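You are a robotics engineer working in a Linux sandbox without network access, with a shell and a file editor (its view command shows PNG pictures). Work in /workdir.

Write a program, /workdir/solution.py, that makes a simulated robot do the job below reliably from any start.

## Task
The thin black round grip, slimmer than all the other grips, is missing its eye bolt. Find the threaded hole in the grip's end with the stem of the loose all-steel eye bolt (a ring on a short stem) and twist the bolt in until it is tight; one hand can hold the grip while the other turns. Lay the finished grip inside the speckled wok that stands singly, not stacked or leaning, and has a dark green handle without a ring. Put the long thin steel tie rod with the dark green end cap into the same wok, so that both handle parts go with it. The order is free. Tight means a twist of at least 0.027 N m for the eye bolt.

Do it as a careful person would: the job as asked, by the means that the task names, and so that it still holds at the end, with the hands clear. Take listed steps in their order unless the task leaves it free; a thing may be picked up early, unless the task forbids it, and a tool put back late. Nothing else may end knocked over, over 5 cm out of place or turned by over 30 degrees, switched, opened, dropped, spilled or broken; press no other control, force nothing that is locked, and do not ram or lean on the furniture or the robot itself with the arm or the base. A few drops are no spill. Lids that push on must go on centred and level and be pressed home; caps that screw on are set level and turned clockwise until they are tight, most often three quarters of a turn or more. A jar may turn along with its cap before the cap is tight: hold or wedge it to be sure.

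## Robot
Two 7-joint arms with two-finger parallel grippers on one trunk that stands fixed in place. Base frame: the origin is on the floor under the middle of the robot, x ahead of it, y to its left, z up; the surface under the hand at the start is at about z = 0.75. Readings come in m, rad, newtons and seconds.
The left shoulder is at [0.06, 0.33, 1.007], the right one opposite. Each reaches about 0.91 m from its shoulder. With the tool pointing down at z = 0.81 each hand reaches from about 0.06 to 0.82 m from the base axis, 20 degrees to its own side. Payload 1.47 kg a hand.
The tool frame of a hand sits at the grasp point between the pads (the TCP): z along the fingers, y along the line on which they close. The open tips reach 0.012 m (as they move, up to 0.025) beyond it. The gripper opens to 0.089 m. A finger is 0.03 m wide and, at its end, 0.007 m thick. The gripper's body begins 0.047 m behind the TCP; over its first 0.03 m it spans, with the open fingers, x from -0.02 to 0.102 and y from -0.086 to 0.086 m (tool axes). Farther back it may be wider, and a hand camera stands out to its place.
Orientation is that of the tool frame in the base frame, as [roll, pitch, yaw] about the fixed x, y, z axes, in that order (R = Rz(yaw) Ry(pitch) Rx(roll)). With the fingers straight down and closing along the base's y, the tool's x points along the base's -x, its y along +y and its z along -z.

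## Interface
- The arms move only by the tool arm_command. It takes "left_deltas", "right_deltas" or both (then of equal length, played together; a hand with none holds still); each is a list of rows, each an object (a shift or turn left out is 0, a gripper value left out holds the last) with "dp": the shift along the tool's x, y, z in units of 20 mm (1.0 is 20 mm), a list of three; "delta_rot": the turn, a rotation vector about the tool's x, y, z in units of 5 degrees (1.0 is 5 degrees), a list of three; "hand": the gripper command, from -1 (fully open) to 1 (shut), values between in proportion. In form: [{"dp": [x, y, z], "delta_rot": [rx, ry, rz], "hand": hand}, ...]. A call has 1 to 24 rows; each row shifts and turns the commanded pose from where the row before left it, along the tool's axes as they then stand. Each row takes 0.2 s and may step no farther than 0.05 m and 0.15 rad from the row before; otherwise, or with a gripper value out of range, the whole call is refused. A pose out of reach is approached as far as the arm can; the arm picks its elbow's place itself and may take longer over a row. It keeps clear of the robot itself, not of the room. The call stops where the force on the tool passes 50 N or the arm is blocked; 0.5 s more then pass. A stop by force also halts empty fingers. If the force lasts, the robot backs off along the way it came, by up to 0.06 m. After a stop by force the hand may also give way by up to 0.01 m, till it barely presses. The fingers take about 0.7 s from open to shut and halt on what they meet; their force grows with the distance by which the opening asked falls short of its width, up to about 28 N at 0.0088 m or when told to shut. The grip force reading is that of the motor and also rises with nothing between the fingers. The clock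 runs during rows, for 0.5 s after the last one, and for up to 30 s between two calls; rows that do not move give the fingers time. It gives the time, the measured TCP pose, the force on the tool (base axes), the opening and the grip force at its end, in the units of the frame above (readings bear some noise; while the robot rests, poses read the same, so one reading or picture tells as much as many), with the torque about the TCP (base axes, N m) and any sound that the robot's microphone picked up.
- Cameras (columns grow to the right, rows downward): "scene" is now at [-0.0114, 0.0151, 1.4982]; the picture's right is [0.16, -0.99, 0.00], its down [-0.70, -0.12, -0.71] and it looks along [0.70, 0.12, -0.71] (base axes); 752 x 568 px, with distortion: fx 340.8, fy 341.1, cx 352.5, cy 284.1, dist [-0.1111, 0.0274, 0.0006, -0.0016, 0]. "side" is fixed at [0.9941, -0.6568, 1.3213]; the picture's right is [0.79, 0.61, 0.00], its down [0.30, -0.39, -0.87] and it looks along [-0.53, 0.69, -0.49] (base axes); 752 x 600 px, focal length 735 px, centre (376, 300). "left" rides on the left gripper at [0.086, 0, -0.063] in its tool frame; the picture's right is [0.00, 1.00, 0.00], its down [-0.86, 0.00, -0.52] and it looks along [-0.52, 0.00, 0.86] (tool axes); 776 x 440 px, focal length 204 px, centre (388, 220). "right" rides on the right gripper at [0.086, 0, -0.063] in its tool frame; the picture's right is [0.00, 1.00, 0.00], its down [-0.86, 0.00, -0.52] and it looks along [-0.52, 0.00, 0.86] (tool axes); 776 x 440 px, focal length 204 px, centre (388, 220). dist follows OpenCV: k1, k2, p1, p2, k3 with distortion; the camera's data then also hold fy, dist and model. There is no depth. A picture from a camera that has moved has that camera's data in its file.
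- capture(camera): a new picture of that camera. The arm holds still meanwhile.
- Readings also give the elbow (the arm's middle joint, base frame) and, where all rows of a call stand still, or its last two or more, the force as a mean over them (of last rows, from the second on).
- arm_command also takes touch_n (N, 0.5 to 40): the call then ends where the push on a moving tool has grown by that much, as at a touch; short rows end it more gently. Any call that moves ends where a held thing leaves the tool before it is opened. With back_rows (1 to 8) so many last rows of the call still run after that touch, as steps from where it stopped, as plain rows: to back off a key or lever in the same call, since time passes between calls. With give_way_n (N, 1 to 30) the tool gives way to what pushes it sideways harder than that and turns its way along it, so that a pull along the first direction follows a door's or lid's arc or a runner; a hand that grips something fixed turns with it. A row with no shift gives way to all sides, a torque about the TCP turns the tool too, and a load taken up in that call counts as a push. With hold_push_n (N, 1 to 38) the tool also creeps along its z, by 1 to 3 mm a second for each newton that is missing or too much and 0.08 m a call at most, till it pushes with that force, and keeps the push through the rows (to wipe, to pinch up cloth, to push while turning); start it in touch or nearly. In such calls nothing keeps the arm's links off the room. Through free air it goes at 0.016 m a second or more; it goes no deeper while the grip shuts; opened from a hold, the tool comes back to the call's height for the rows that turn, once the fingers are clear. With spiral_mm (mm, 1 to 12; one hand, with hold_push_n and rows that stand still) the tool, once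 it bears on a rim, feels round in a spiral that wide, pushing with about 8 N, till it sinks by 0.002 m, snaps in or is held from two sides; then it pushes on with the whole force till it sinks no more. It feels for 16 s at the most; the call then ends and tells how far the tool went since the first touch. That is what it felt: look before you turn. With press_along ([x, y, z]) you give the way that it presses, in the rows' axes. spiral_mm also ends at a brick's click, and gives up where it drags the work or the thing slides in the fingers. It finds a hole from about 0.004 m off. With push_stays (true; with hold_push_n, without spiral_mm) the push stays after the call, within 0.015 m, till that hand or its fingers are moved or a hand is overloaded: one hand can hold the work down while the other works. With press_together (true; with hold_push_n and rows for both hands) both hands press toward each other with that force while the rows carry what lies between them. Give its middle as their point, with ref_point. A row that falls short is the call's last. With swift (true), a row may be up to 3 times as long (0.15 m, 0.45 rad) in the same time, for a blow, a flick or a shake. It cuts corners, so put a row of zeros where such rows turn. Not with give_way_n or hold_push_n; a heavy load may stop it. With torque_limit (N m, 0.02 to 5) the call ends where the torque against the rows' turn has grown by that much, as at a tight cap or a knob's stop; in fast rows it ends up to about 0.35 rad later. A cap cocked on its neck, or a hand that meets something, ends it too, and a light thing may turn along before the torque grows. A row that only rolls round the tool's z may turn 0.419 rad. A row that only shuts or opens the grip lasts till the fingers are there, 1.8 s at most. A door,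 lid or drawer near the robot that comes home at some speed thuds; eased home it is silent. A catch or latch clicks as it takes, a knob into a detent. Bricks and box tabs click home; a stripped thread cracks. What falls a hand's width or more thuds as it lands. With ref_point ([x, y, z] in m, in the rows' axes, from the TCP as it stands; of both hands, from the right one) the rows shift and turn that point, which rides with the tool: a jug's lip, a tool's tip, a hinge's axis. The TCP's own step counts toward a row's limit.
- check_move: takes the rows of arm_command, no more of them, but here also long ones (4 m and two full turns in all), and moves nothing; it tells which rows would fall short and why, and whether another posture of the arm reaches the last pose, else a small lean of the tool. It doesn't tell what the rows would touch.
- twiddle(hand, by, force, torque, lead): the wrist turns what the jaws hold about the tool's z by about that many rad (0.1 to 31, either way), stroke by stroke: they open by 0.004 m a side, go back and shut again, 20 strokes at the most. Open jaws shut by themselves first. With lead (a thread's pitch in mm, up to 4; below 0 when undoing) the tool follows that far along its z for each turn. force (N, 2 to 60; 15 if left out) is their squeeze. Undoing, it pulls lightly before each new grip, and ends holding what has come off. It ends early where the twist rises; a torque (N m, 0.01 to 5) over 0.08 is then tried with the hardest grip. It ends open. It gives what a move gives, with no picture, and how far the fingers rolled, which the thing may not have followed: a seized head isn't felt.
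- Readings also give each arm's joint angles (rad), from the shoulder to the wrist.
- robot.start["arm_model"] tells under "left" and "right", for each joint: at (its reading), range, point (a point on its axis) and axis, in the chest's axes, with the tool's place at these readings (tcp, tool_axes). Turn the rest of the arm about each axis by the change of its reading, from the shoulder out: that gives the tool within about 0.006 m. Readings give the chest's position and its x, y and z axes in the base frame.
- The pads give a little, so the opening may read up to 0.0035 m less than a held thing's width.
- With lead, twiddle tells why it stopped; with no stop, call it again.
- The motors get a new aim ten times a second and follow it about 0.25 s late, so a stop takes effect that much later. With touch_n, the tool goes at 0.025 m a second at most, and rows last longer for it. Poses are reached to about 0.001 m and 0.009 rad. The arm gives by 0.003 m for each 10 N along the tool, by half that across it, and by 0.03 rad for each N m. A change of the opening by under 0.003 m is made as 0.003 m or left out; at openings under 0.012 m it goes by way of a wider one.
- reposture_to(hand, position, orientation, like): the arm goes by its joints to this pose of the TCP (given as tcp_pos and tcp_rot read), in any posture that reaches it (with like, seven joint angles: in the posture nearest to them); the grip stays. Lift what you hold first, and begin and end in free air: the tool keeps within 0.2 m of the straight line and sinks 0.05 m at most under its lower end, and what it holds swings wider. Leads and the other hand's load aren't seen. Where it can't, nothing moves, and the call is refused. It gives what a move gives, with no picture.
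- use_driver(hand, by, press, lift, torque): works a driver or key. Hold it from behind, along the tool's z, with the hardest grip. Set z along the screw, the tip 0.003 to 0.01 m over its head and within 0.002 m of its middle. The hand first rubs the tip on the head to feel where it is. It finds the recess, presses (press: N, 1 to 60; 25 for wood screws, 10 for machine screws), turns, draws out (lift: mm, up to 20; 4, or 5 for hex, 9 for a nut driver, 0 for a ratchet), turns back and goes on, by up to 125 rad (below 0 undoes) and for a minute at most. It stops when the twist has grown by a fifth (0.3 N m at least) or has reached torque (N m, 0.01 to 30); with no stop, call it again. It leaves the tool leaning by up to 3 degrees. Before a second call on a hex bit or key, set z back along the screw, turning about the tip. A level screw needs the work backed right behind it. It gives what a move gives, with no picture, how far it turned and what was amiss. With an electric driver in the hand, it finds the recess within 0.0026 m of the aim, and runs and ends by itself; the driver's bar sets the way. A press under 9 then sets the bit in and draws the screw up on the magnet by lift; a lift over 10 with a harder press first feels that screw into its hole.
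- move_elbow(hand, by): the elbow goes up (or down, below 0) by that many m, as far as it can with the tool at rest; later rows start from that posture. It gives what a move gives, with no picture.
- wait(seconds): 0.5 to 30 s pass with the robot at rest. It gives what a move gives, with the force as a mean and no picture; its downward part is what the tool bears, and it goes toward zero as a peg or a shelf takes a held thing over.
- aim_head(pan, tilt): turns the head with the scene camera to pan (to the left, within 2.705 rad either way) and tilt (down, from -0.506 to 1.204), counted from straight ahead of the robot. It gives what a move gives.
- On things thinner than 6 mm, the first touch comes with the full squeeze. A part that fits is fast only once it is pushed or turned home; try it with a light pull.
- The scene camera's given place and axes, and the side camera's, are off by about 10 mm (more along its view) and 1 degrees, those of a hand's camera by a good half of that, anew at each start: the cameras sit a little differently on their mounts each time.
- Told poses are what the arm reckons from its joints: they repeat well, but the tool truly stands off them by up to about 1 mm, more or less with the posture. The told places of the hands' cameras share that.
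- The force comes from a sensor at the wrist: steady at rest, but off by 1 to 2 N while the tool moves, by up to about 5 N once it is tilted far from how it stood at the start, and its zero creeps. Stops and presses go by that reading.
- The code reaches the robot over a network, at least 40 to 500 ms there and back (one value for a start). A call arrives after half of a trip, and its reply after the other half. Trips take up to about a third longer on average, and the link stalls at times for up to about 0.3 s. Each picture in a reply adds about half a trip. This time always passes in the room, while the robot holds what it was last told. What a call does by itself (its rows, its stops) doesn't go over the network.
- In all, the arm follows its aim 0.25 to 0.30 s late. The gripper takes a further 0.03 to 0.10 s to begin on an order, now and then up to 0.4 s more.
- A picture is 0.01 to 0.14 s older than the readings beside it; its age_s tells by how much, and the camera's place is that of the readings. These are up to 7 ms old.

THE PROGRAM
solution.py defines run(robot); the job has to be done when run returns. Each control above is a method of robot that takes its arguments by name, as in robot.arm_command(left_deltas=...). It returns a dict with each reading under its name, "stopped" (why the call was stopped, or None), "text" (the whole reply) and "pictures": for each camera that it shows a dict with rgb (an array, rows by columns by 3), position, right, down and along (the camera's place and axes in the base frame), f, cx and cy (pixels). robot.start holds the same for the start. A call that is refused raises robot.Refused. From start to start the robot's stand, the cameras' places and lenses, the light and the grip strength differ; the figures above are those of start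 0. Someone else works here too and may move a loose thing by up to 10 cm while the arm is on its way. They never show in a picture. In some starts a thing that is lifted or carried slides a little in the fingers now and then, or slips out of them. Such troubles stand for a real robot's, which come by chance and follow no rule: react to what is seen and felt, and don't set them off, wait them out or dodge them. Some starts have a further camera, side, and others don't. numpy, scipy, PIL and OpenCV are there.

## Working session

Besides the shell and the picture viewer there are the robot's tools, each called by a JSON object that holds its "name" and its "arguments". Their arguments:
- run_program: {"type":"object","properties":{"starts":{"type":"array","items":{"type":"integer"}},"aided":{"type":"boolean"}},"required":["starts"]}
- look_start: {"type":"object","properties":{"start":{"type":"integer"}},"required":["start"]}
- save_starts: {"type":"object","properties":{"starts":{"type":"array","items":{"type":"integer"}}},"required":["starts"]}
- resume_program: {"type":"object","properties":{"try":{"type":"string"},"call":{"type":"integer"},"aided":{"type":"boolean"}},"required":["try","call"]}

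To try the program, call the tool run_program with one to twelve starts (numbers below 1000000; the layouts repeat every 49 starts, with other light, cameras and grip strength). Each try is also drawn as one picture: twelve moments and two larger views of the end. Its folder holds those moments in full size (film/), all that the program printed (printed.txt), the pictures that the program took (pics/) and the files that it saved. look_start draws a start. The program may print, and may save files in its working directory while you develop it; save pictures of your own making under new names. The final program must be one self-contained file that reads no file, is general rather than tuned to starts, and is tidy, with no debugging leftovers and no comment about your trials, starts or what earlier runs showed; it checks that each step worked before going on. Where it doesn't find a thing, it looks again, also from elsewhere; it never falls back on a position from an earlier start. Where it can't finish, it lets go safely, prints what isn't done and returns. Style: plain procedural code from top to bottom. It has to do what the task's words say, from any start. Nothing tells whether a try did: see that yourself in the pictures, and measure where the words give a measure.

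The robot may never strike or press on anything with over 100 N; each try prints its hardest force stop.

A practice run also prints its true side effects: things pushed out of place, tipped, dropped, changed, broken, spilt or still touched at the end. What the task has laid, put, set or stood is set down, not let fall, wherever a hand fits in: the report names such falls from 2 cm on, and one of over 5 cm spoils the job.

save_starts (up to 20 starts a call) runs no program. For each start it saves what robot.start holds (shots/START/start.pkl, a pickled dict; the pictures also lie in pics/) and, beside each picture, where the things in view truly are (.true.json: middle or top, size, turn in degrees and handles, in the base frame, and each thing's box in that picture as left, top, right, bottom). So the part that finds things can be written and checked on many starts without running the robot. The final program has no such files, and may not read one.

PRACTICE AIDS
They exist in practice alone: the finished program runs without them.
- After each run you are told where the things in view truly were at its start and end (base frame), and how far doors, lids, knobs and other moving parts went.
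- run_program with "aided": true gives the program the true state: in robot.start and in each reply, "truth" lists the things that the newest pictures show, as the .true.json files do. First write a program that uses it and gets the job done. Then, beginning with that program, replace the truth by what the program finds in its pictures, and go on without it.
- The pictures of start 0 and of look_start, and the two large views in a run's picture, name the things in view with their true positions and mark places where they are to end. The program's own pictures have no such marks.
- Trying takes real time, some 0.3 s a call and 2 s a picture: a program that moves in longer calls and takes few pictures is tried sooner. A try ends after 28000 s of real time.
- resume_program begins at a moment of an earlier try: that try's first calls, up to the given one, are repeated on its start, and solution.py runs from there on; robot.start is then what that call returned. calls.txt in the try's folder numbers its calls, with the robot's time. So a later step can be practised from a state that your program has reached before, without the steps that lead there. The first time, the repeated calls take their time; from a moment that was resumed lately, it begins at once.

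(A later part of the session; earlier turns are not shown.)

View /workdir/view/m0.png

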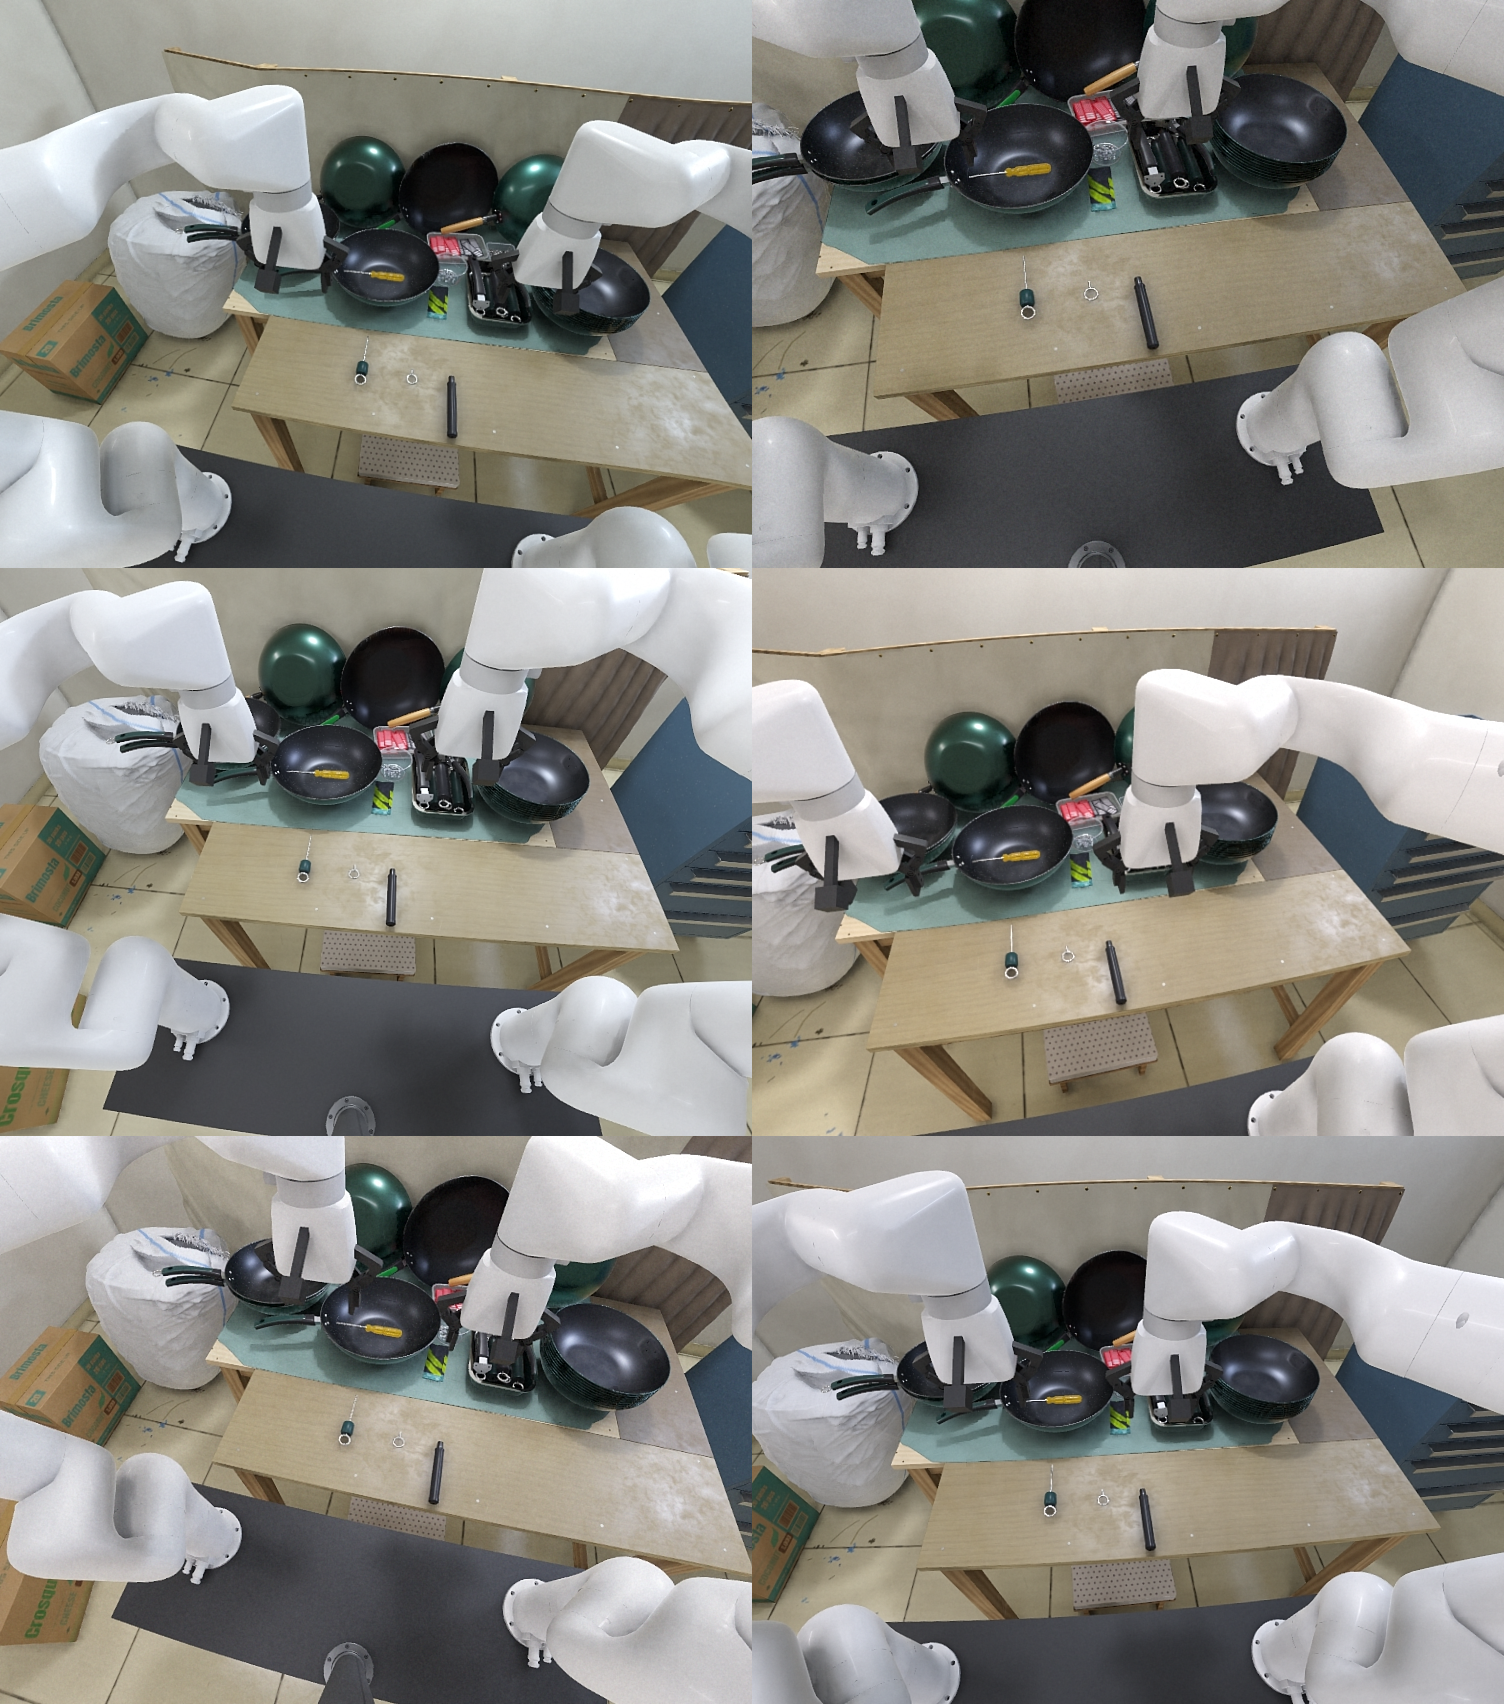

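```bash
cd /workdir; python3 -c "
import cv2,numpy as np
i=cv2.imread('shots/0/pics/000_side.png')
cv2.imwrite('view/a.png',cv2.resize(i[290:420,160:440],None,fx=5,fy=5,interpolation=cv2.INTER_CUBIC))
ims=[cv2.resize(cv2.imread(f'shots/{s}/pics/000_side.png'),(752,600)) for s in (1,2,3,4)]
cv2.imwrite('view/b.png',np.vstack([np.hstack(ims[:2]),np.hstack(ims[2:4])]))
"; cat shots/10/pics/000_side.true.json | python3 -m json.tool | grep -A22 screwdriver | tr -d ' \n'
```

```text
"name":"screwdriver","centre":[0.692,0.127,0.773],"size":[0.022,0.022,0.188],"yaw":6.0,"tilt":96,"foot_top_z":[0.752,0.794],"handles":[[0.697,0.077,0.768]
```

View /workdir/view/a.png

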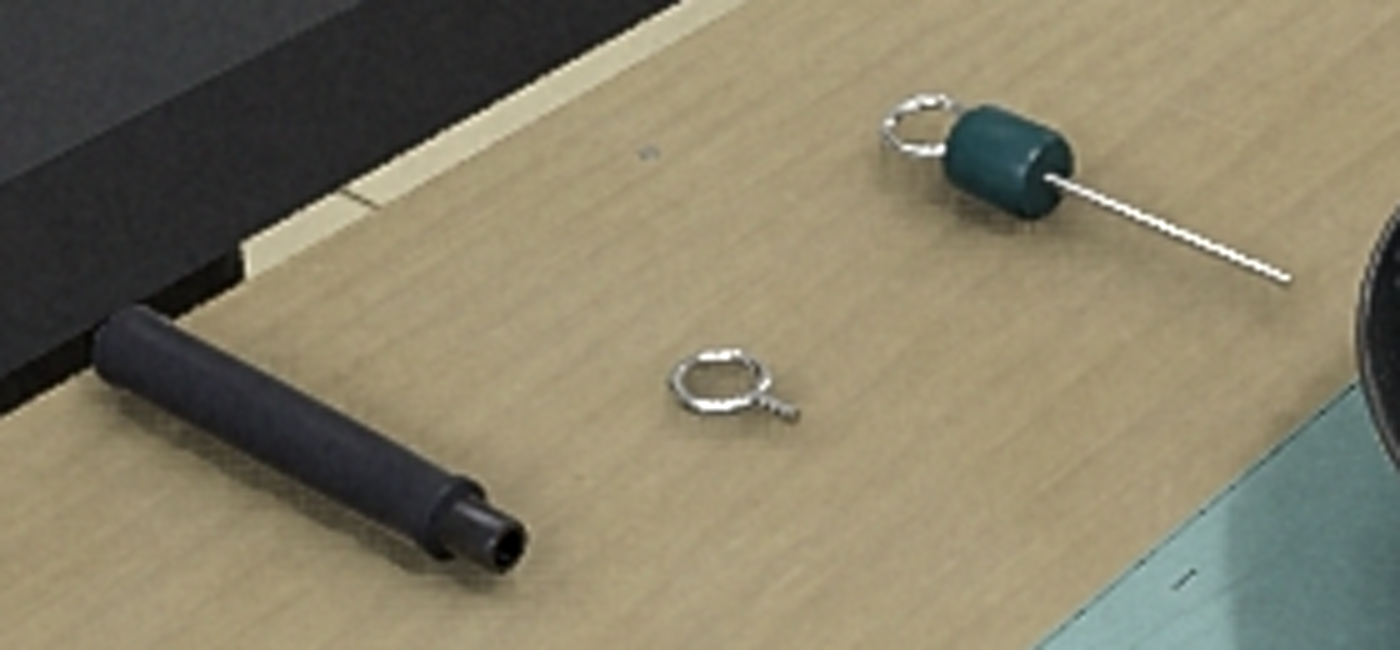

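View /workdir/view/b.png

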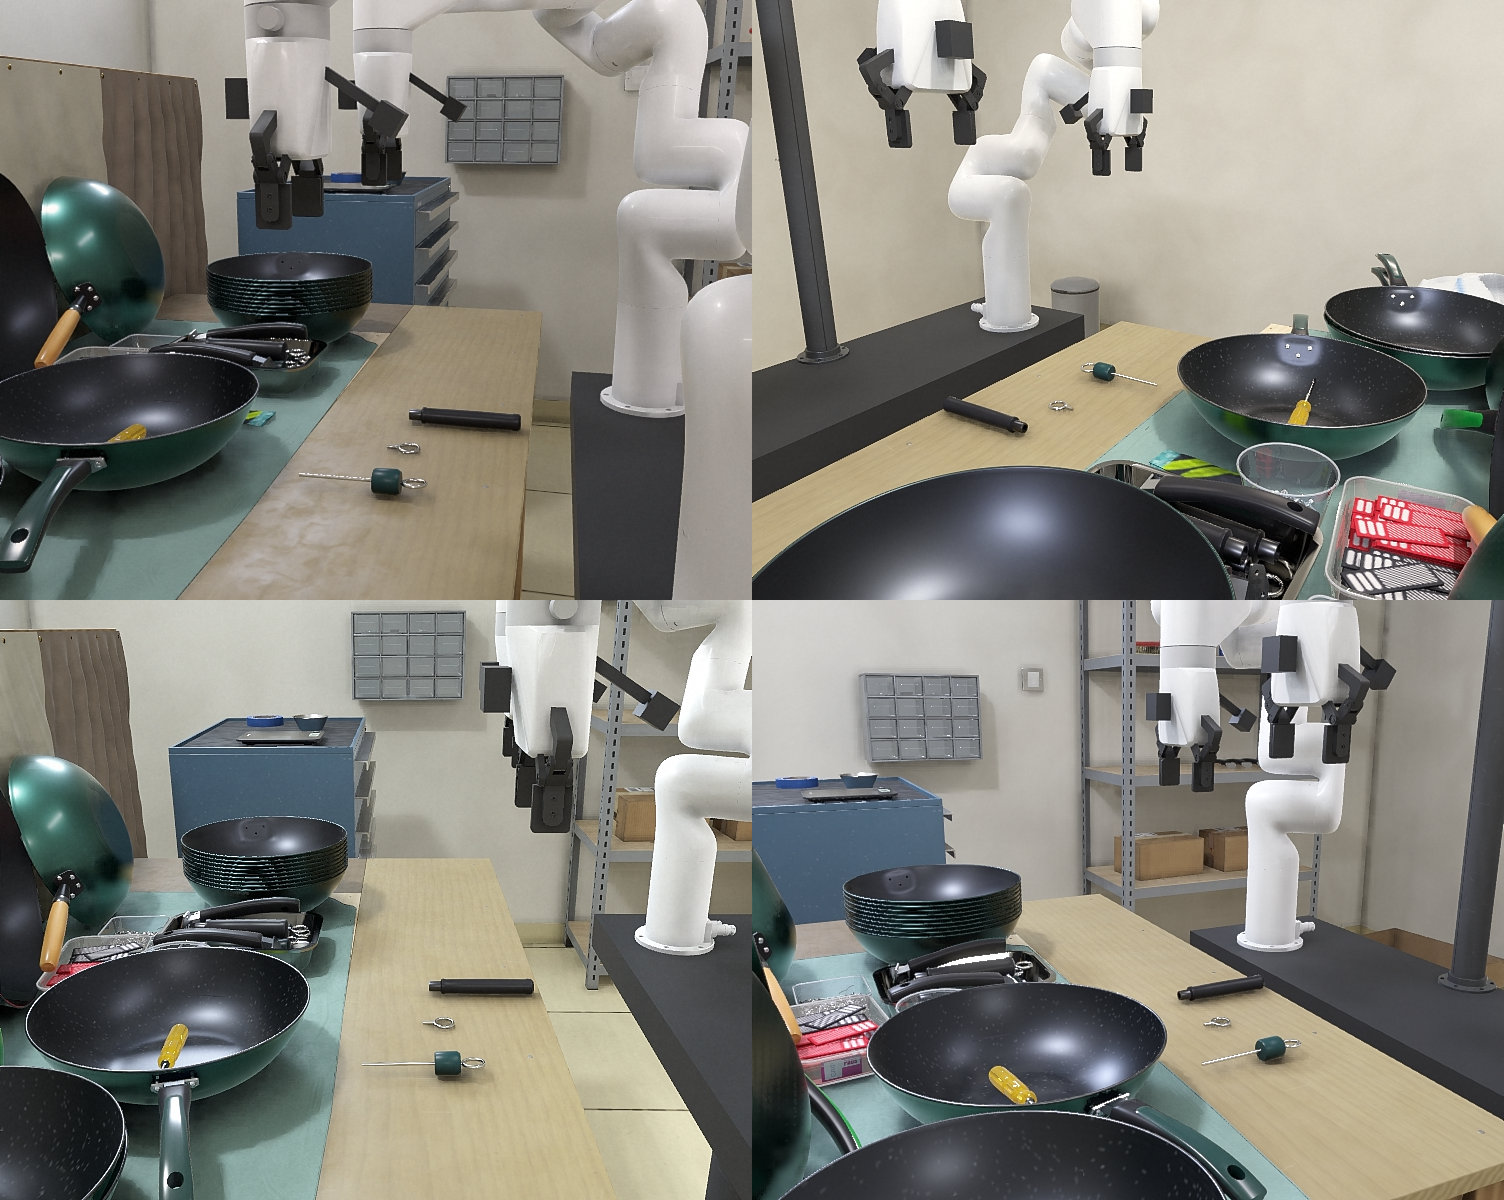

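```bash
cd /workdir; python3 -c "
import pickle,numpy as np
for s in range(30):
    st=pickle.load(open(f'shots/{s}/start.pkl','rb'))
    print(s,[(c,p['rgb'].shape[:2],p['f'],p['cx'],p['cy'],p.get('model'),None if 'dist' not in p else np.round(p['dist'][:2],3).tolist()) for c,p in st['pictures'].items() if c!='side'], np.round(st['pictures']['scene']['position'],3))
"; python3 -c "
import cv2,numpy as np
i=cv2.imread('/workdir/shots/0/pics/000_left.png');j=cv2.imread('/workdir/shots/1/pics/000_left.png')
cv2.imwrite('/workdir/view/a.png',cv2.resize(np.vstack([i,j]),None,fx=1.7,fy=1.7,interpolation=cv2.INTER_CUBIC))"
```

```text
0 [('scene', (568, 752), 340.8, 352.5, 284.1, 'radial', [-0.111, 0.027]), ('right', (440, 776), 204.2, 388.0, 220.0, None, None), ('left', (440, 776), 204.2, 388.0, 220.0, None, None)] [-0.011  0.015  1.498]
1 [('scene', (568, 752), 433.5, 352.5, 284.1, 'radial', [-0.111, 0.027]), ('right', (440, 776), 204.2, 388.0, 220.0, None, None), ('left', (440, 776), 204.2, 388.0, 220.0, None, None)] [-0.029 -0.012  1.476]
2 [('scene', (568, 752), 348.9, 352.5, 284.1, 'radial', [-0.111, 0.027]), ('right', (440, 776), 204.2, 388.0, 220.0, None, None), ('left', (440, 776), 204.2, 388.0, 220.0, None, None)] [-0.022  0.006  1.482]
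3 [('scene', (568, 752), 375.3, 352.5, 284.1, 'radial', [-0.111, 0.027]), ('right', (440, 776), 204.2, 388.0, 220.0, None, None), ('left', (440, 776), 204.2, 388.0, 220.0, None, None)] [-0.009 -0.017  1.502]
4 [('scene', (568, 752), 352.6, 352.5, 284.1, 'radial', [-0.111, 0.027]), ('right', (440, 776), 204.2, 388.0, 220.0, None, None), ('left', (440, 776), 204.2, 388.0, 220.0, None, None)] [-0.027  0.018  1.479]
5 [('scene', (568, 752), 360.4, 352.5, 284.1, 'radial', [-0.111, 0.027]), ('right', (440, 776), 204.2, 388.0, 220.0, None, None), ('left', (440, 776), 204.2, 388.0, 220.0, None, None)] [-0.013 -0.004  1.494]
6 [('scene', (568, 752), 412.6, 352.5, 284.1, 'radial', [-0.111, 0.027]), ('right', (440, 776), 204.2, 388.0, 220.0, None, None), ('left', (440, 776), 204.2, 388.0, 220.0, None, None)] [-0.012 -0.004  1.496]
7 [('scene', (568, 752), 342.8, 352.5, 284.1, 'radial', [-0.111, 0.027]), ('right', (440, 776), 204.2, 388.0, 220.0, None, None), ('left', (440, 776), 204.2, 388.0, 220.0, None, None)] [-0.015  0.02   1.494]
8 [('scene', (568, 752), 428.6, 352.5, 284.1, 'radial', [-0.111, 0.027]), ('right', (440, 776), 204.2, 388.0, 220.0, None, None), ('left', (440, 776), 204.2, 388.0, 220.0, None, None)] [-0.024  0.038  1.49 ]
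9 [('scene', (568, 752), 374.9, 352.5, 284.1, 'radial', [-0.111, 0.027]), ('right', (440, 776), 204.2, 388.0, 220.0, None, None), ('left', (440, 776), 204.2, 388.0, 220.0, None, None)] [-0.018  0.036  1.498]
10 [('scene', (568, 752), 431.2, 352.5, 284.1, 'radial', [-0.111, 0.027]), ('right', (440, 776), 204.2, 388.0, 220.0, None, None), ('left', (440, 776), 204.2, 388.0, 220.0, None, None)] [-0.028  0.008  1.476]
11 [('scene', (568, 752), 389.0, 352.5, 284.1, 'radial', [-0.111, 0.027]), ('right', (440, 776), 204.2, 388.0, 220.0, None, None), ('left', (440, 776), 204.2, 388.0, 220.0, None, None)] [-0.026  0.032  1.485]
12 [('scene', (568, 752), 409.5, 352.5, 284.1, 'radial', [-0.111, 0.027]), ('right', (440, 776), 204.2, 388.0, 220.0, None, None), ('left', (440, 776), 204.2, 388.0, 220.0, None, None)] [-0.014 -0.004  1.492]
13 [('scene', (568, 752), 364.2, 352.5, 284.1, 'radial', [-0.111, 0.027]), ('right', (440, 776), 204.2, 388.0, 220.0, None, None), ('left', (440, 776), 204.2, 388.0, 220.0, None, None)] [-0.014  0.013  1.494]
14 [('scene', (568, 752), 376.7, 352.5, 284.1, 'radial', [-0.111, 0.027]), ('right', (440, 776), 204.2, 388.0, 220.0, None, None), ('left', (440, 776), 204.2, 388.0, 220.0, None, None)] [-0.03   0.024  1.479]
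15 [('scene', (568, 752), 366.3, 352.5, 284.1, 'radial', [-0.111, 0.027]), ('right', (440, 776), 204.2, 388.0, 220.0, None, None), ('left', (440, 776), 204.2, 388.0, 220.0, None, None)] [-0.022 -0.007  1.483]
16 [('scene', (568, 752), 339.5, 352.5, 284.1, 'radial', [-0.111, 0.027]), ('right', (440, 776), 204.2, 388.0, 220.0, None, None), ('left', (440, 776), 204.2, 388.0, 220.0, None, None)] [-0.034  0.03   1.477]
17 [('scene', (568, 752), 405.3, 352.5, 284.1, 'radial', [-0.111, 0.027]), ('right', (440, 776), 204.2, 388.0, 220.0, None, None), ('left', (440, 776), 204.2, 388.0, 220.0, None, None)] [-0.026  0.014  1.48 ]
18 [('scene', (568, 752), 459.3, 352.5, 284.1, 'radial', [-0.111, 0.027]), ('right', (440, 776), 204.2, 388.0, 220.0, None, None), ('left', (440, 776), 204.2, 388.0, 220.0, None, None)] [-0.014  0.009  1.493]
19 [('scene', (568, 752), 385.5, 352.5, 284.1, 'radial', [-0.111, 0.027]), ('right', (440, 776), 204.2, 388.0, 220.0, None, None), ('left', (440, 776), 204.2, 388.0, 220.0, None, None)] [-0.03  -0.006  1.475]
20 [('scene', (568, 752), 419.6, 352.5, 284.1, 'radial', [-0.111, 0.027]), ('right', (440, 776), 204.2, 388.0, 220.0, None, None), ('left', (440, 776), 204.2, 388.0, 220.0, None, None)] [-0.025  0.029  1.485]
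21 [('scene', (568, 752), 347.9, 352.5, 284.1, 'radial', [-0.111, 0.027]), ('right', (440, 776), 204.2, 388.0, 220.0, None, None), ('left', (440, 776), 204.2, 388.0, 220.0, None, None)] [-0.012 -0.01   1.496]
22 [('scene', (568, 752), 383.2, 352.5, 284.1, 'radial', [-0.111, 0.027]), ('right', (440, 776), 204.2, 388.0, 220.0, None, None), ('left', (440, 776), 204.2, 388.0, 220.0, None, None)] [-0.025  0.007  1.479]
23 [('scene', (568, 752), 345.2, 352.5, 284.1, 'radial', [-0.111, 0.027]), ('right', (440, 776), 204.2, 388.0, 220.0, None, None), ('left', (440, 776), 204.2, 388.0, 220.0, None, None)] [-0.024  0.026  1.485]
24 [('scene', (568, 752), 392.2, 352.5, 284.1, 'radial', [-0.111, 0.027]), ('right', (440, 776), 204.2, 388.0, 220.0, None, None), ('left', (440, 776), 204.2, 388.0, 220.0, None, None)] [-0.026  0.028  1.483]
25 [('scene', (568, 752), 400.1, 352.5, 284.1, 'radial', [-0.111, 0.027]), ('right', (440, 776), 204.2, 388.0, 220.0, None, None), ('left', (440, 776), 204.2, 388.0, 220.0, None, None)] [-0.019  0.005  1.486]
26 [('scene', (568, 752), 422.1, 352.5, 284.1, 'radial', [-0.111, 0.027]), ('right', (440, 776), 204.2, 388.0, 220.0, None, None), ('left', (440, 776), 204.2, 388.0, 220.0, None, None)] [-0.021  0.     1.483]
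27 [('scene', (568, 752), 420.5, 352.5, 284.1, 'radial', [-0.111, 0.027]), ('right', (440, 776), 204.2, 388.0, 220.0, None, None), ('left', (440, 776), 204.2, 388.0, 220.0, None, None)] [-0.017  0.024  1.493]
28 [('scene', (568, 752), 364.2, 352.5, 284.1, 'radial', [-0.111, 0.027]), ('right', (440, 776), 204.2, 388.0, 220.0, None, None), ('left', (440, 776), 204.2, 388.0, 220.0, None, None)] [-0.029 -0.002  1.475]
29 [('scene', (568, 752), 451.5, 352.5, 284.1, 'radial', [-0.111, 0.027]), ('right', (440, 776), 204.2, 388.0, 220.0, None, None), ('left', (440, 776), 204.2, 388.0, 220.0, None, None)] [-0.018  0.006  1.487]
```

View /workdir/view/a.png

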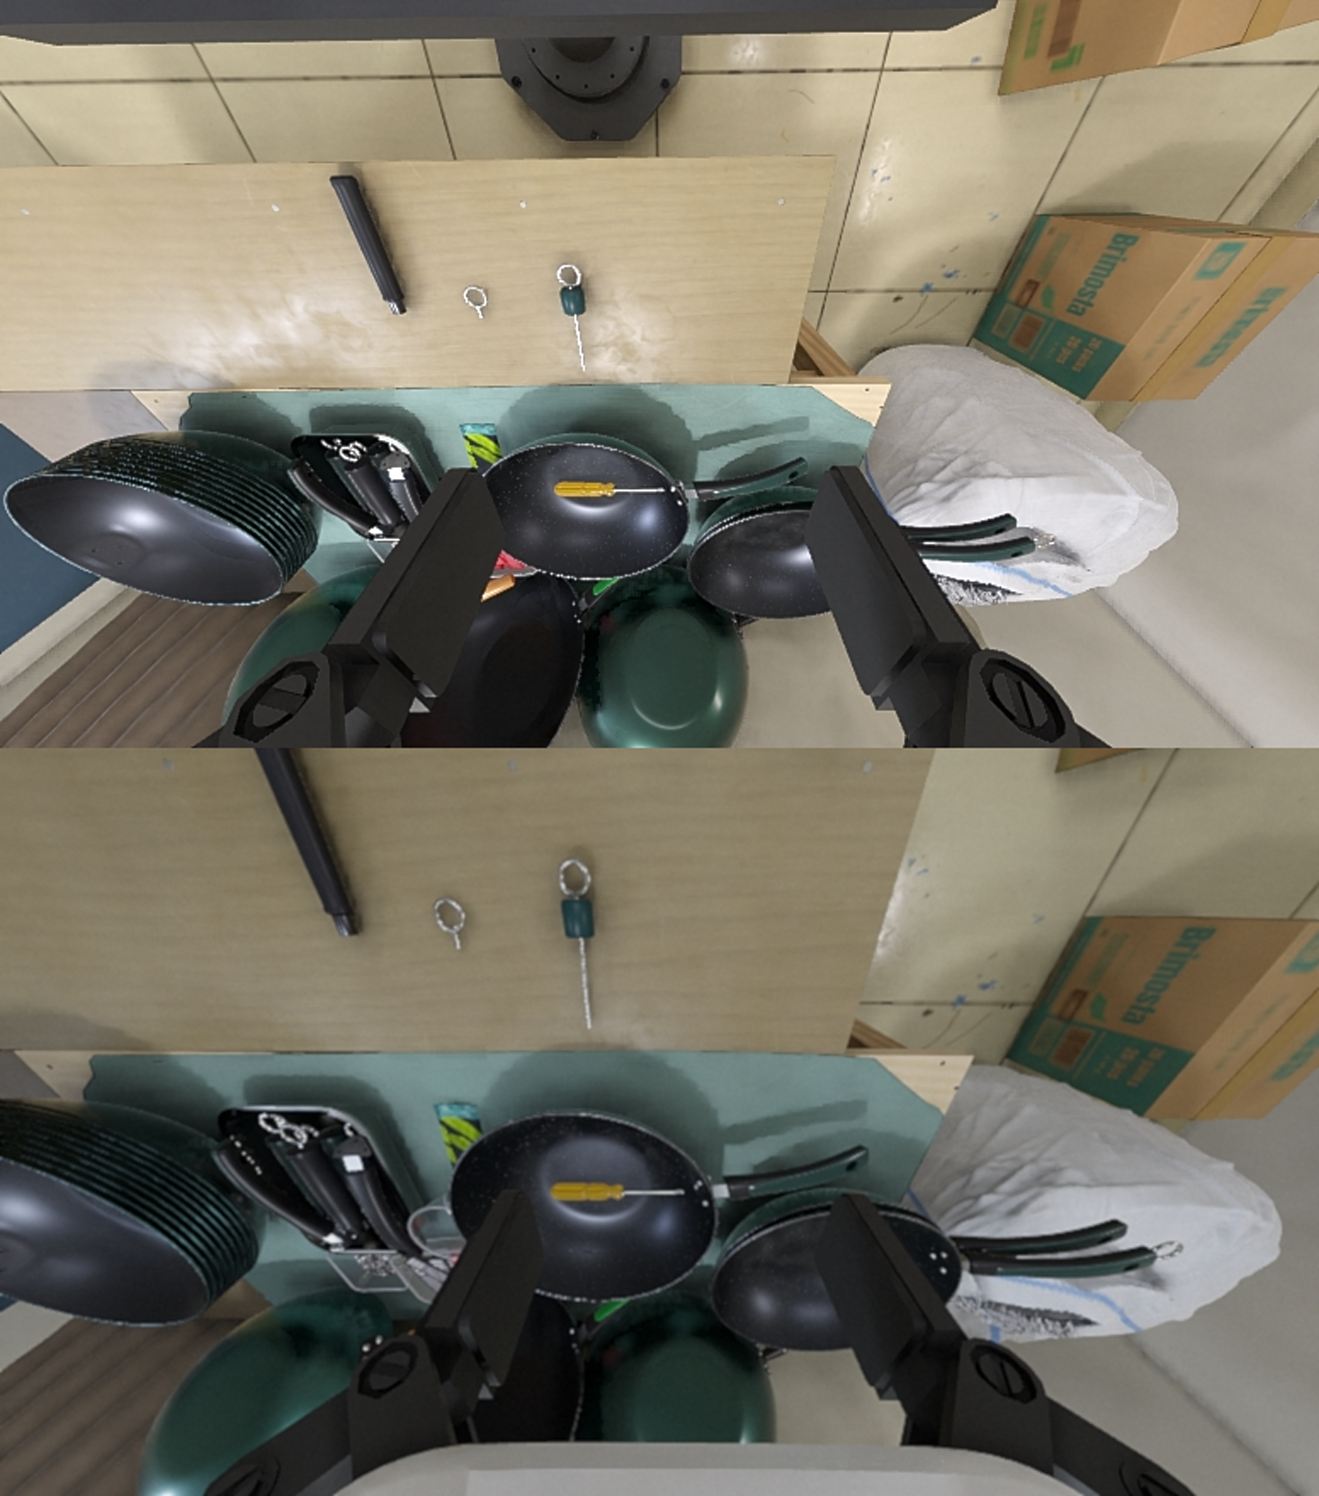

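```bash
cd /workdir; python3 -c "
import pickle,numpy as np
from scipy.spatial.transform import Rotation as Ro
np.set_printoptions(precision=3,suppress=True,linewidth=200)
for s in range(30):
    st=pickle.load(open(f'shots/{s}/start.pkl','rb'))
    o=[]
    for h in ('left','right'):
        R=Ro.from_euler('xyz',st[h+'_tcp_rot']).as_matrix();p=np.array(st[h+'_tcp_pos']);c=st['pictures'][h]
        o+=[R.T@(c['position']-p),R.T@c['along'],R.T@c['right']]
    print(s,*o)
"; python3 -c "
import cv2,numpy as np
ims=[cv2.resize(cv2.imread(f'/workdir/shots/{s}/pics/000_{h}.png'),None,fx=.5,fy=.5,interpolation=cv2.INTER_AREA) for s in range(12) for h in ('left','right')]
cv2.imwrite('/workdir/view/a.png',np.vstack([np.hstack(ims[k*4:k*4+4]) for k in range(6)]))"
```

```text
0 [ 0.086 -0.    -0.064] [-0.515  0.002  0.857] [ 0.004  1.    -0.   ] [ 0.087  0.    -0.064] [-0.516  0.001  0.856] [0.003 1.    0.   ]
1 [ 0.086 -0.    -0.064] [-0.518 -0.     0.855] [0.001 1.    0.001] [ 0.086  0.    -0.064] [-0.518 -0.001  0.855] [0.    1.    0.001]
2 [ 0.086 -0.001 -0.063] [-0.518  0.001  0.855] [ 0.     1.    -0.001] [ 0.086 -0.    -0.064] [-0.518 -0.001  0.855] [-0.002  1.     0.001]
3 [ 0.087  0.    -0.064] [-0.516  0.     0.856] [-0.001  1.    -0.001] [ 0.087  0.    -0.064] [-0.517 -0.002  0.856] [-0.002  1.     0.001]
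4 [ 0.086 -0.001 -0.063] [-0.517 -0.001  0.856] [0.001 1.    0.001] [ 0.086  0.    -0.064] [-0.517 -0.001  0.856] [0.001 1.    0.001]
5 [ 0.086 -0.    -0.064] [-0.516  0.     0.857] [ 0.  1. -0.] [ 0.086  0.    -0.064] [-0.516  0.     0.857] [-0.  1. -0.]
6 [ 0.086 -0.    -0.064] [-0.517 -0.     0.856] [0.001 1.    0.001] [ 0.086 -0.    -0.064] [-0.517 -0.001  0.856] [-0.     1.     0.001]
7 [ 0.086  0.    -0.064] [-0.517  0.     0.856] [-0.001  1.    -0.001] [ 0.086  0.    -0.064] [-0.517 -0.001  0.856] [0.    1.    0.001]
8 [ 0.086 -0.001 -0.064] [-0.517 -0.001  0.856] [0.001 1.    0.001] [ 0.086 -0.    -0.064] [-0.517 -0.001  0.856] [-0.001  1.     0.   ]
9 [ 0.086  0.001 -0.064] [-0.518  0.     0.856] [0.001 1.    0.   ] [ 0.086  0.    -0.064] [-0.517  0.     0.856] [0. 1. 0.]
10 [ 0.086  0.    -0.063] [-0.518  0.002  0.855] [ 0.001  1.    -0.002] [ 0.086  0.    -0.064] [-0.518  0.002  0.855] [ 0.001  1.    -0.002]
11 [ 0.086 -0.    -0.063] [-0.517 -0.001  0.856] [-0.     1.     0.001] [ 0.086 -0.    -0.064] [-0.517 -0.001  0.856] [0.    1.    0.001]
12 [ 0.087  0.    -0.063] [-0.518  0.001  0.856] [ 0.001  1.    -0.001] [ 0.086  0.    -0.063] [-0.518  0.001  0.855] [ 0.001  1.    -0.001]
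13 [ 0.086  0.    -0.063] [-0.517 -0.     0.856] [-0.  1.  0.] [ 0.087 -0.    -0.063] [-0.517 -0.001  0.856] [-0.001  1.    -0.   ]
14 [ 0.086  0.    -0.064] [-0.518 -0.002  0.856] [-0.     1.     0.002] [ 0.086 -0.    -0.064] [-0.519 -0.001  0.855] [0.    1.    0.001]
15 [ 0.087 -0.    -0.064] [-0.517  0.001  0.856] [-0.     1.    -0.001] [ 0.086  0.    -0.064] [-0.516  0.     0.857] [-0.002  1.    -0.001]
16 [ 0.086 -0.    -0.064] [-0.517  0.001  0.856] [-0.001  1.    -0.002] [ 0.087 -0.    -0.064] [-0.517 -0.     0.856] [-0.002  1.    -0.001]
17 [ 0.086  0.    -0.064] [-0.517 -0.001  0.856] [-0.001  1.     0.001] [ 0.086  0.    -0.064] [-0.517 -0.001  0.856] [-0.001  1.     0.001]
18 [ 0.086  0.001 -0.063] [-0.517 -0.001  0.856] [-0.     1.     0.001] [ 0.086  0.    -0.064] [-0.517 -0.     0.856] [0.001 1.    0.001]
19 [ 0.087  0.    -0.063] [-0.517 -0.     0.856] [0.001 1.    0.001] [ 0.086  0.    -0.064] [-0.517 -0.001  0.856] [-0.001  1.     0.001]
20 [ 0.086  0.    -0.063] [-0.516  0.001  0.857] [ 0.001  1.    -0.001] [ 0.086 -0.    -0.064] [-0.517  0.001  0.856] [ 0.     1.    -0.001]
21 [ 0.087 -0.    -0.063] [-0.515 -0.     0.857] [-0.002  1.    -0.001] [ 0.086 -0.    -0.064] [-0.515  0.     0.857] [ 0.     1.    -0.001]
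22 [ 0.086 -0.    -0.064] [-0.517  0.002  0.856] [ 0.001  1.    -0.002] [ 0.086  0.    -0.064] [-0.518  0.001  0.855] [ 0.001  1.    -0.001]
23 [ 0.085 -0.    -0.064] [-0.516 -0.002  0.857] [-0.002  1.     0.001] [ 0.086 -0.    -0.064] [-0.517 -0.001  0.856] [-0.002  1.    -0.   ]
24 [ 0.086 -0.    -0.063] [-0.517  0.001  0.856] [ 0.001  1.    -0.   ] [ 0.086 -0.    -0.064] [-0.516 -0.     0.856] [0.001 1.    0.   ]
25 [ 0.087  0.    -0.063] [-0.516 -0.001  0.856] [-0.001  1.     0.001] [ 0.086 -0.    -0.064] [-0.517  0.     0.856] [ 0.  1. -0.]
26 [ 0.086 -0.    -0.064] [-0.518  0.001  0.855] [ 0.001  1.    -0.   ] [ 0.085 -0.    -0.061] [-0.519  0.001  0.855] [ 0.     1.    -0.001]
27 [ 0.086 -0.001 -0.063] [-0.518  0.002  0.856] [ 0.001  1.    -0.001] [ 0.086 -0.    -0.064] [-0.517  0.002  0.856] [ 0.001  1.    -0.002]
28 [ 0.087 -0.    -0.064] [-0.518 -0.     0.856] [0.    1.    0.001] [ 0.086  0.    -0.064] [-0.518 -0.001  0.855] [-0.     1.     0.001]
29 [ 0.087  0.    -0.064] [-0.517  0.003  0.856] [-0.001  1.    -0.004] [ 0.086  0.    -0.064] [-0.516  0.002  0.857] [ 0.     1.    -0.002]
```

View /workdir/view/a.png

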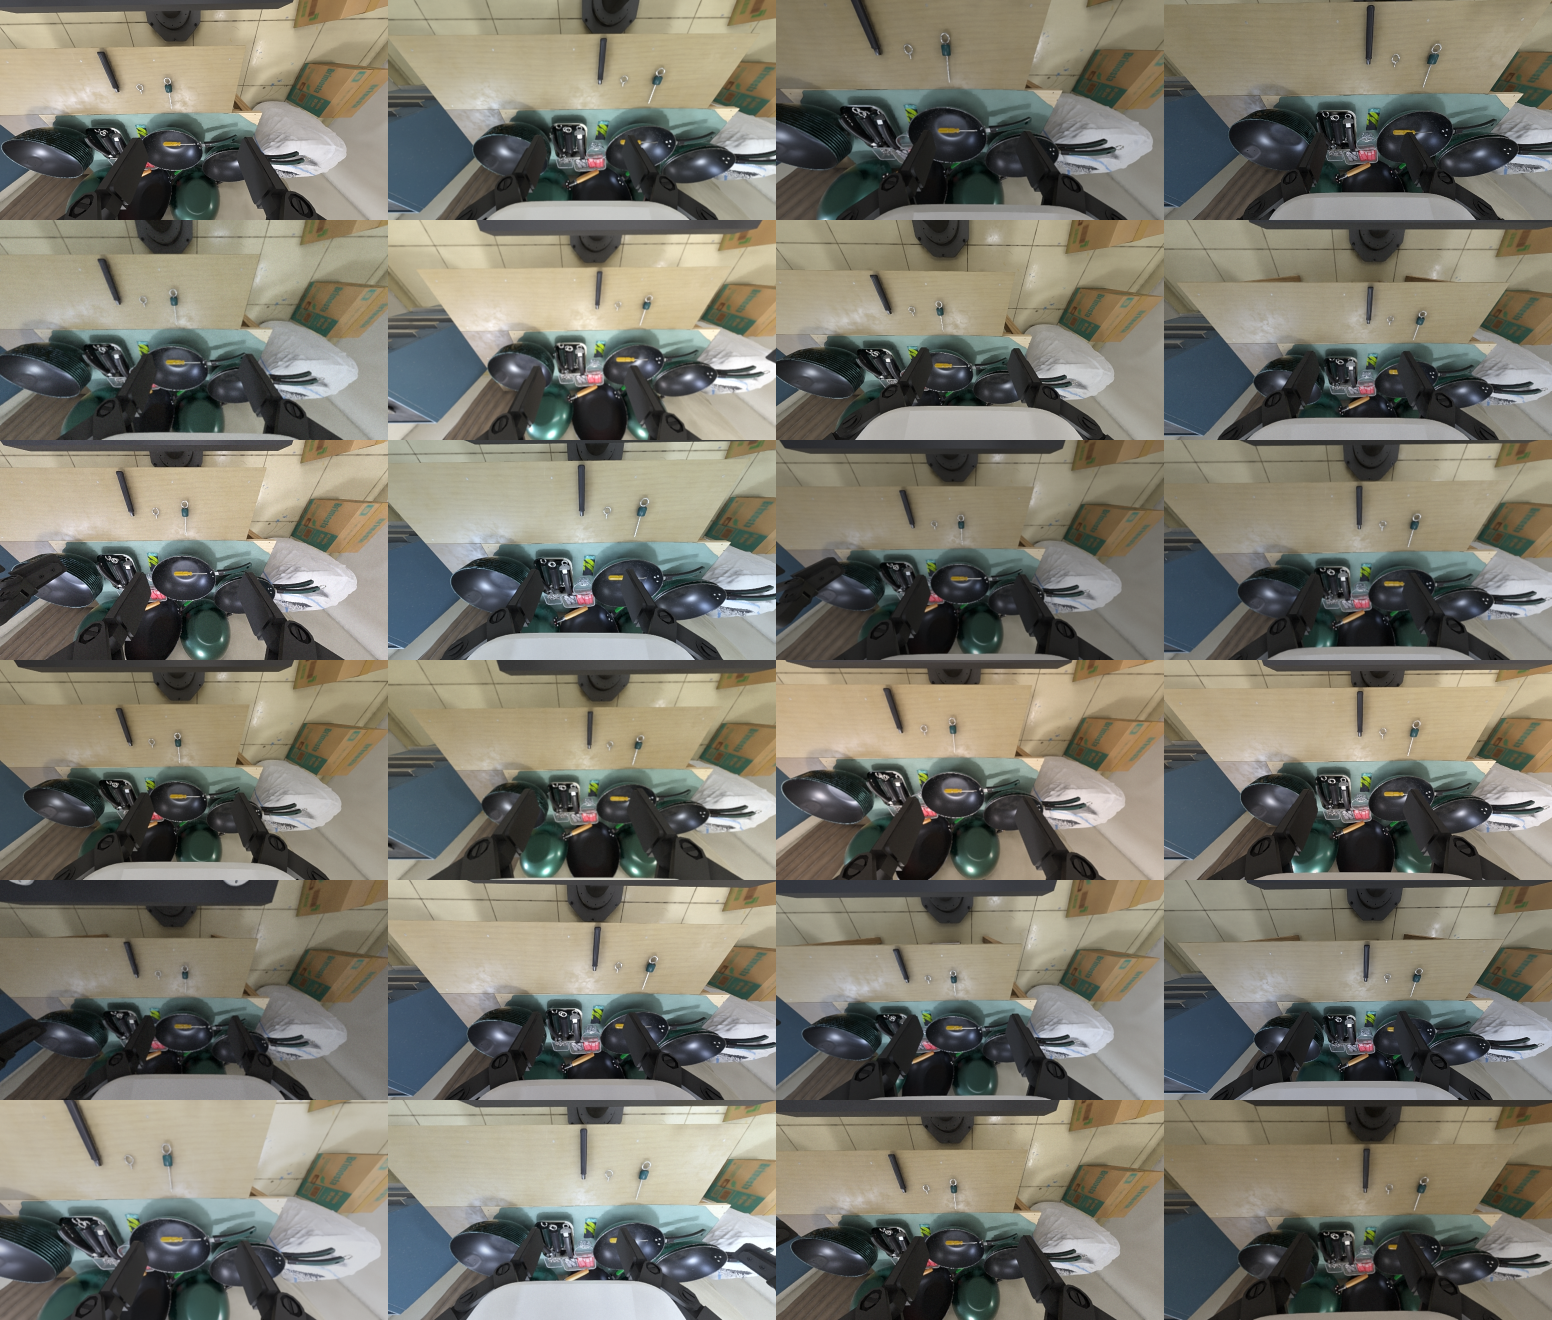

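```bash
cd /workdir; mkdir -p dev; cat > dev/lib0.py <<'E'
import pickle, time
import numpy as np, cv2
from scipy.spatial.transform import Rotation as Ro
np.set_printoptions(precision=4, suppress=True, linewidth=200)
S = {}
LOG = []
def keep(r, tag=''):
    S['r'] = r
    LOG.append((tag, {k: v for k, v in r.items() if k != 'pictures'}, r.get('pictures', {})))
    return r
def dump():
    pickle.dump(LOG, open('log.pkl', 'wb'))
def pose(h):
    r = S['r']
    return np.array(r[h + '_tcp_pos']), Ro.from_euler('xyz', r[h + '_tcp_rot']).as_matrix()
def down(yaw):
    c, s = np.cos(yaw), np.sin(yaw)
    return np.array([[c, s, 0], [s, -c, 0], [0, 0, -1.0]])
def rows_to(p0, R0, p1, R1, step=0.03, turn=0.12, n=None):
    rv = Ro.from_matrix(R0.T @ R1).as_rotvec()
    if n is None:
        n = max(1, int(np.ceil(np.linalg.norm(p1 - p0) / step)), int(np.ceil(np.linalg.norm(rv) / turn)))
    rows = []
    for k in range(n):
        Rk = R0 @ Ro.from_rotvec(rv * k / n).as_matrix()
        rows.append({'dp': (Rk.T @ (p1 - p0) / n / 0.02).tolist(), 'delta_rot': (rv / n / np.radians(5)).tolist()})
    return rows
def show(h, tag=''):
    r = S['r']
    print(tag, h, 't', r['time'], r[h + '_tcp_pos'], r[h + '_tcp_rot'], 'F', r[h + '_force'], 'T', r[h + '_ft_torque'], 'w', r[h + '_grip_width'], r[h + '_finger_force'], 'q', r[h + '_joint angles'], r.get('stopped'))
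def send(h, rows, tag='', **kw):
    for i in range(0, len(rows), 24):
        r = keep(S['robot'].arm_command(**{h + '_deltas': rows[i:i + 24]}, **kw), tag)
        if r['stopped']: break
    show(h, tag)
    return r
def move(h, p, R=None, tag='', step=0.03, turn=0.12, **kw):
    p0, R0 = pose(h)
    return send(h, rows_to(p0, R0, np.array(p, float), R0 if R is None else R, step, turn), tag, **kw)
def jaws(h, w, tag='jaws'):
    return send(h, [{'hand': float(np.clip(1 - 2 * w / 0.089, -1, 1))}], tag)
def snap(c, tag=''):
    r = S['robot'].capture(camera=c)
    LOG.append((tag, {k: v for k, v in r.items() if k != 'pictures'}, r.get('pictures', {})))
    return r['pictures'][c]
def truth(name, r=None):
    t = (r or S['robot'].start)['truth']
    t = t['things'] if isinstance(t, dict) else t
    return [x for x in t if x['name'] == name]
E
cat > dev/e1.py <<'E'
def run(robot):
    S['robot'] = robot; keep(robot.start, 'start')
    try:
        print([m for m in dir(robot) if not m.startswith('_')])
        D = down(np.pi)
        r = move('right', [0.35, -0.42, 1.05], D, 'park'); print(r['text']); print(r.keys(), r['pictures'].keys())
        r = move('left', [0.419, -0.06, 0.85], D, 'over'); print(r['text'])
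        r = robot.capture(camera='left'); print(r['text'], r.keys())
        for k in range(3): send('left', [{}], 'still')
        move('left', [0.44, -0.06, 0.78], D, 'low'); snap('left', 'bolt')
        move('left', [0.419, 0.0, 0.79], D, 'beside')
        move('left', [0.33, 0.0, 0.79], D, 'beside')
        for w in (0.06, 0.04, 0.031, 0.022, 0.006):
            jaws('left', w)
            r = move('left', [0.33, 0.0, 0.755], D, 'touch', step=0.003, touch_n=3); print(r['text'][:200])
            r = keep(robot.wait(seconds=0.5)); show('left', 'wait')
            send('left', [{}], 'still')
            move('left', [0.33, 0.0, 0.785], D, 'up')
        jaws('left', 0.089)
        move('left', [0.33, 0.0, 0.82], D, 'up')
        move('left', [0.31, -0.155, 0.82], D, 'up')
        move('left', [0.31, -0.155, 0.785], D, 'end'); snap('left', 'end'); snap('side'); snap('scene')
    finally:
        dump()
E
cat dev/lib0.py dev/e1.py > solution.py
```

```text
(no output)
```

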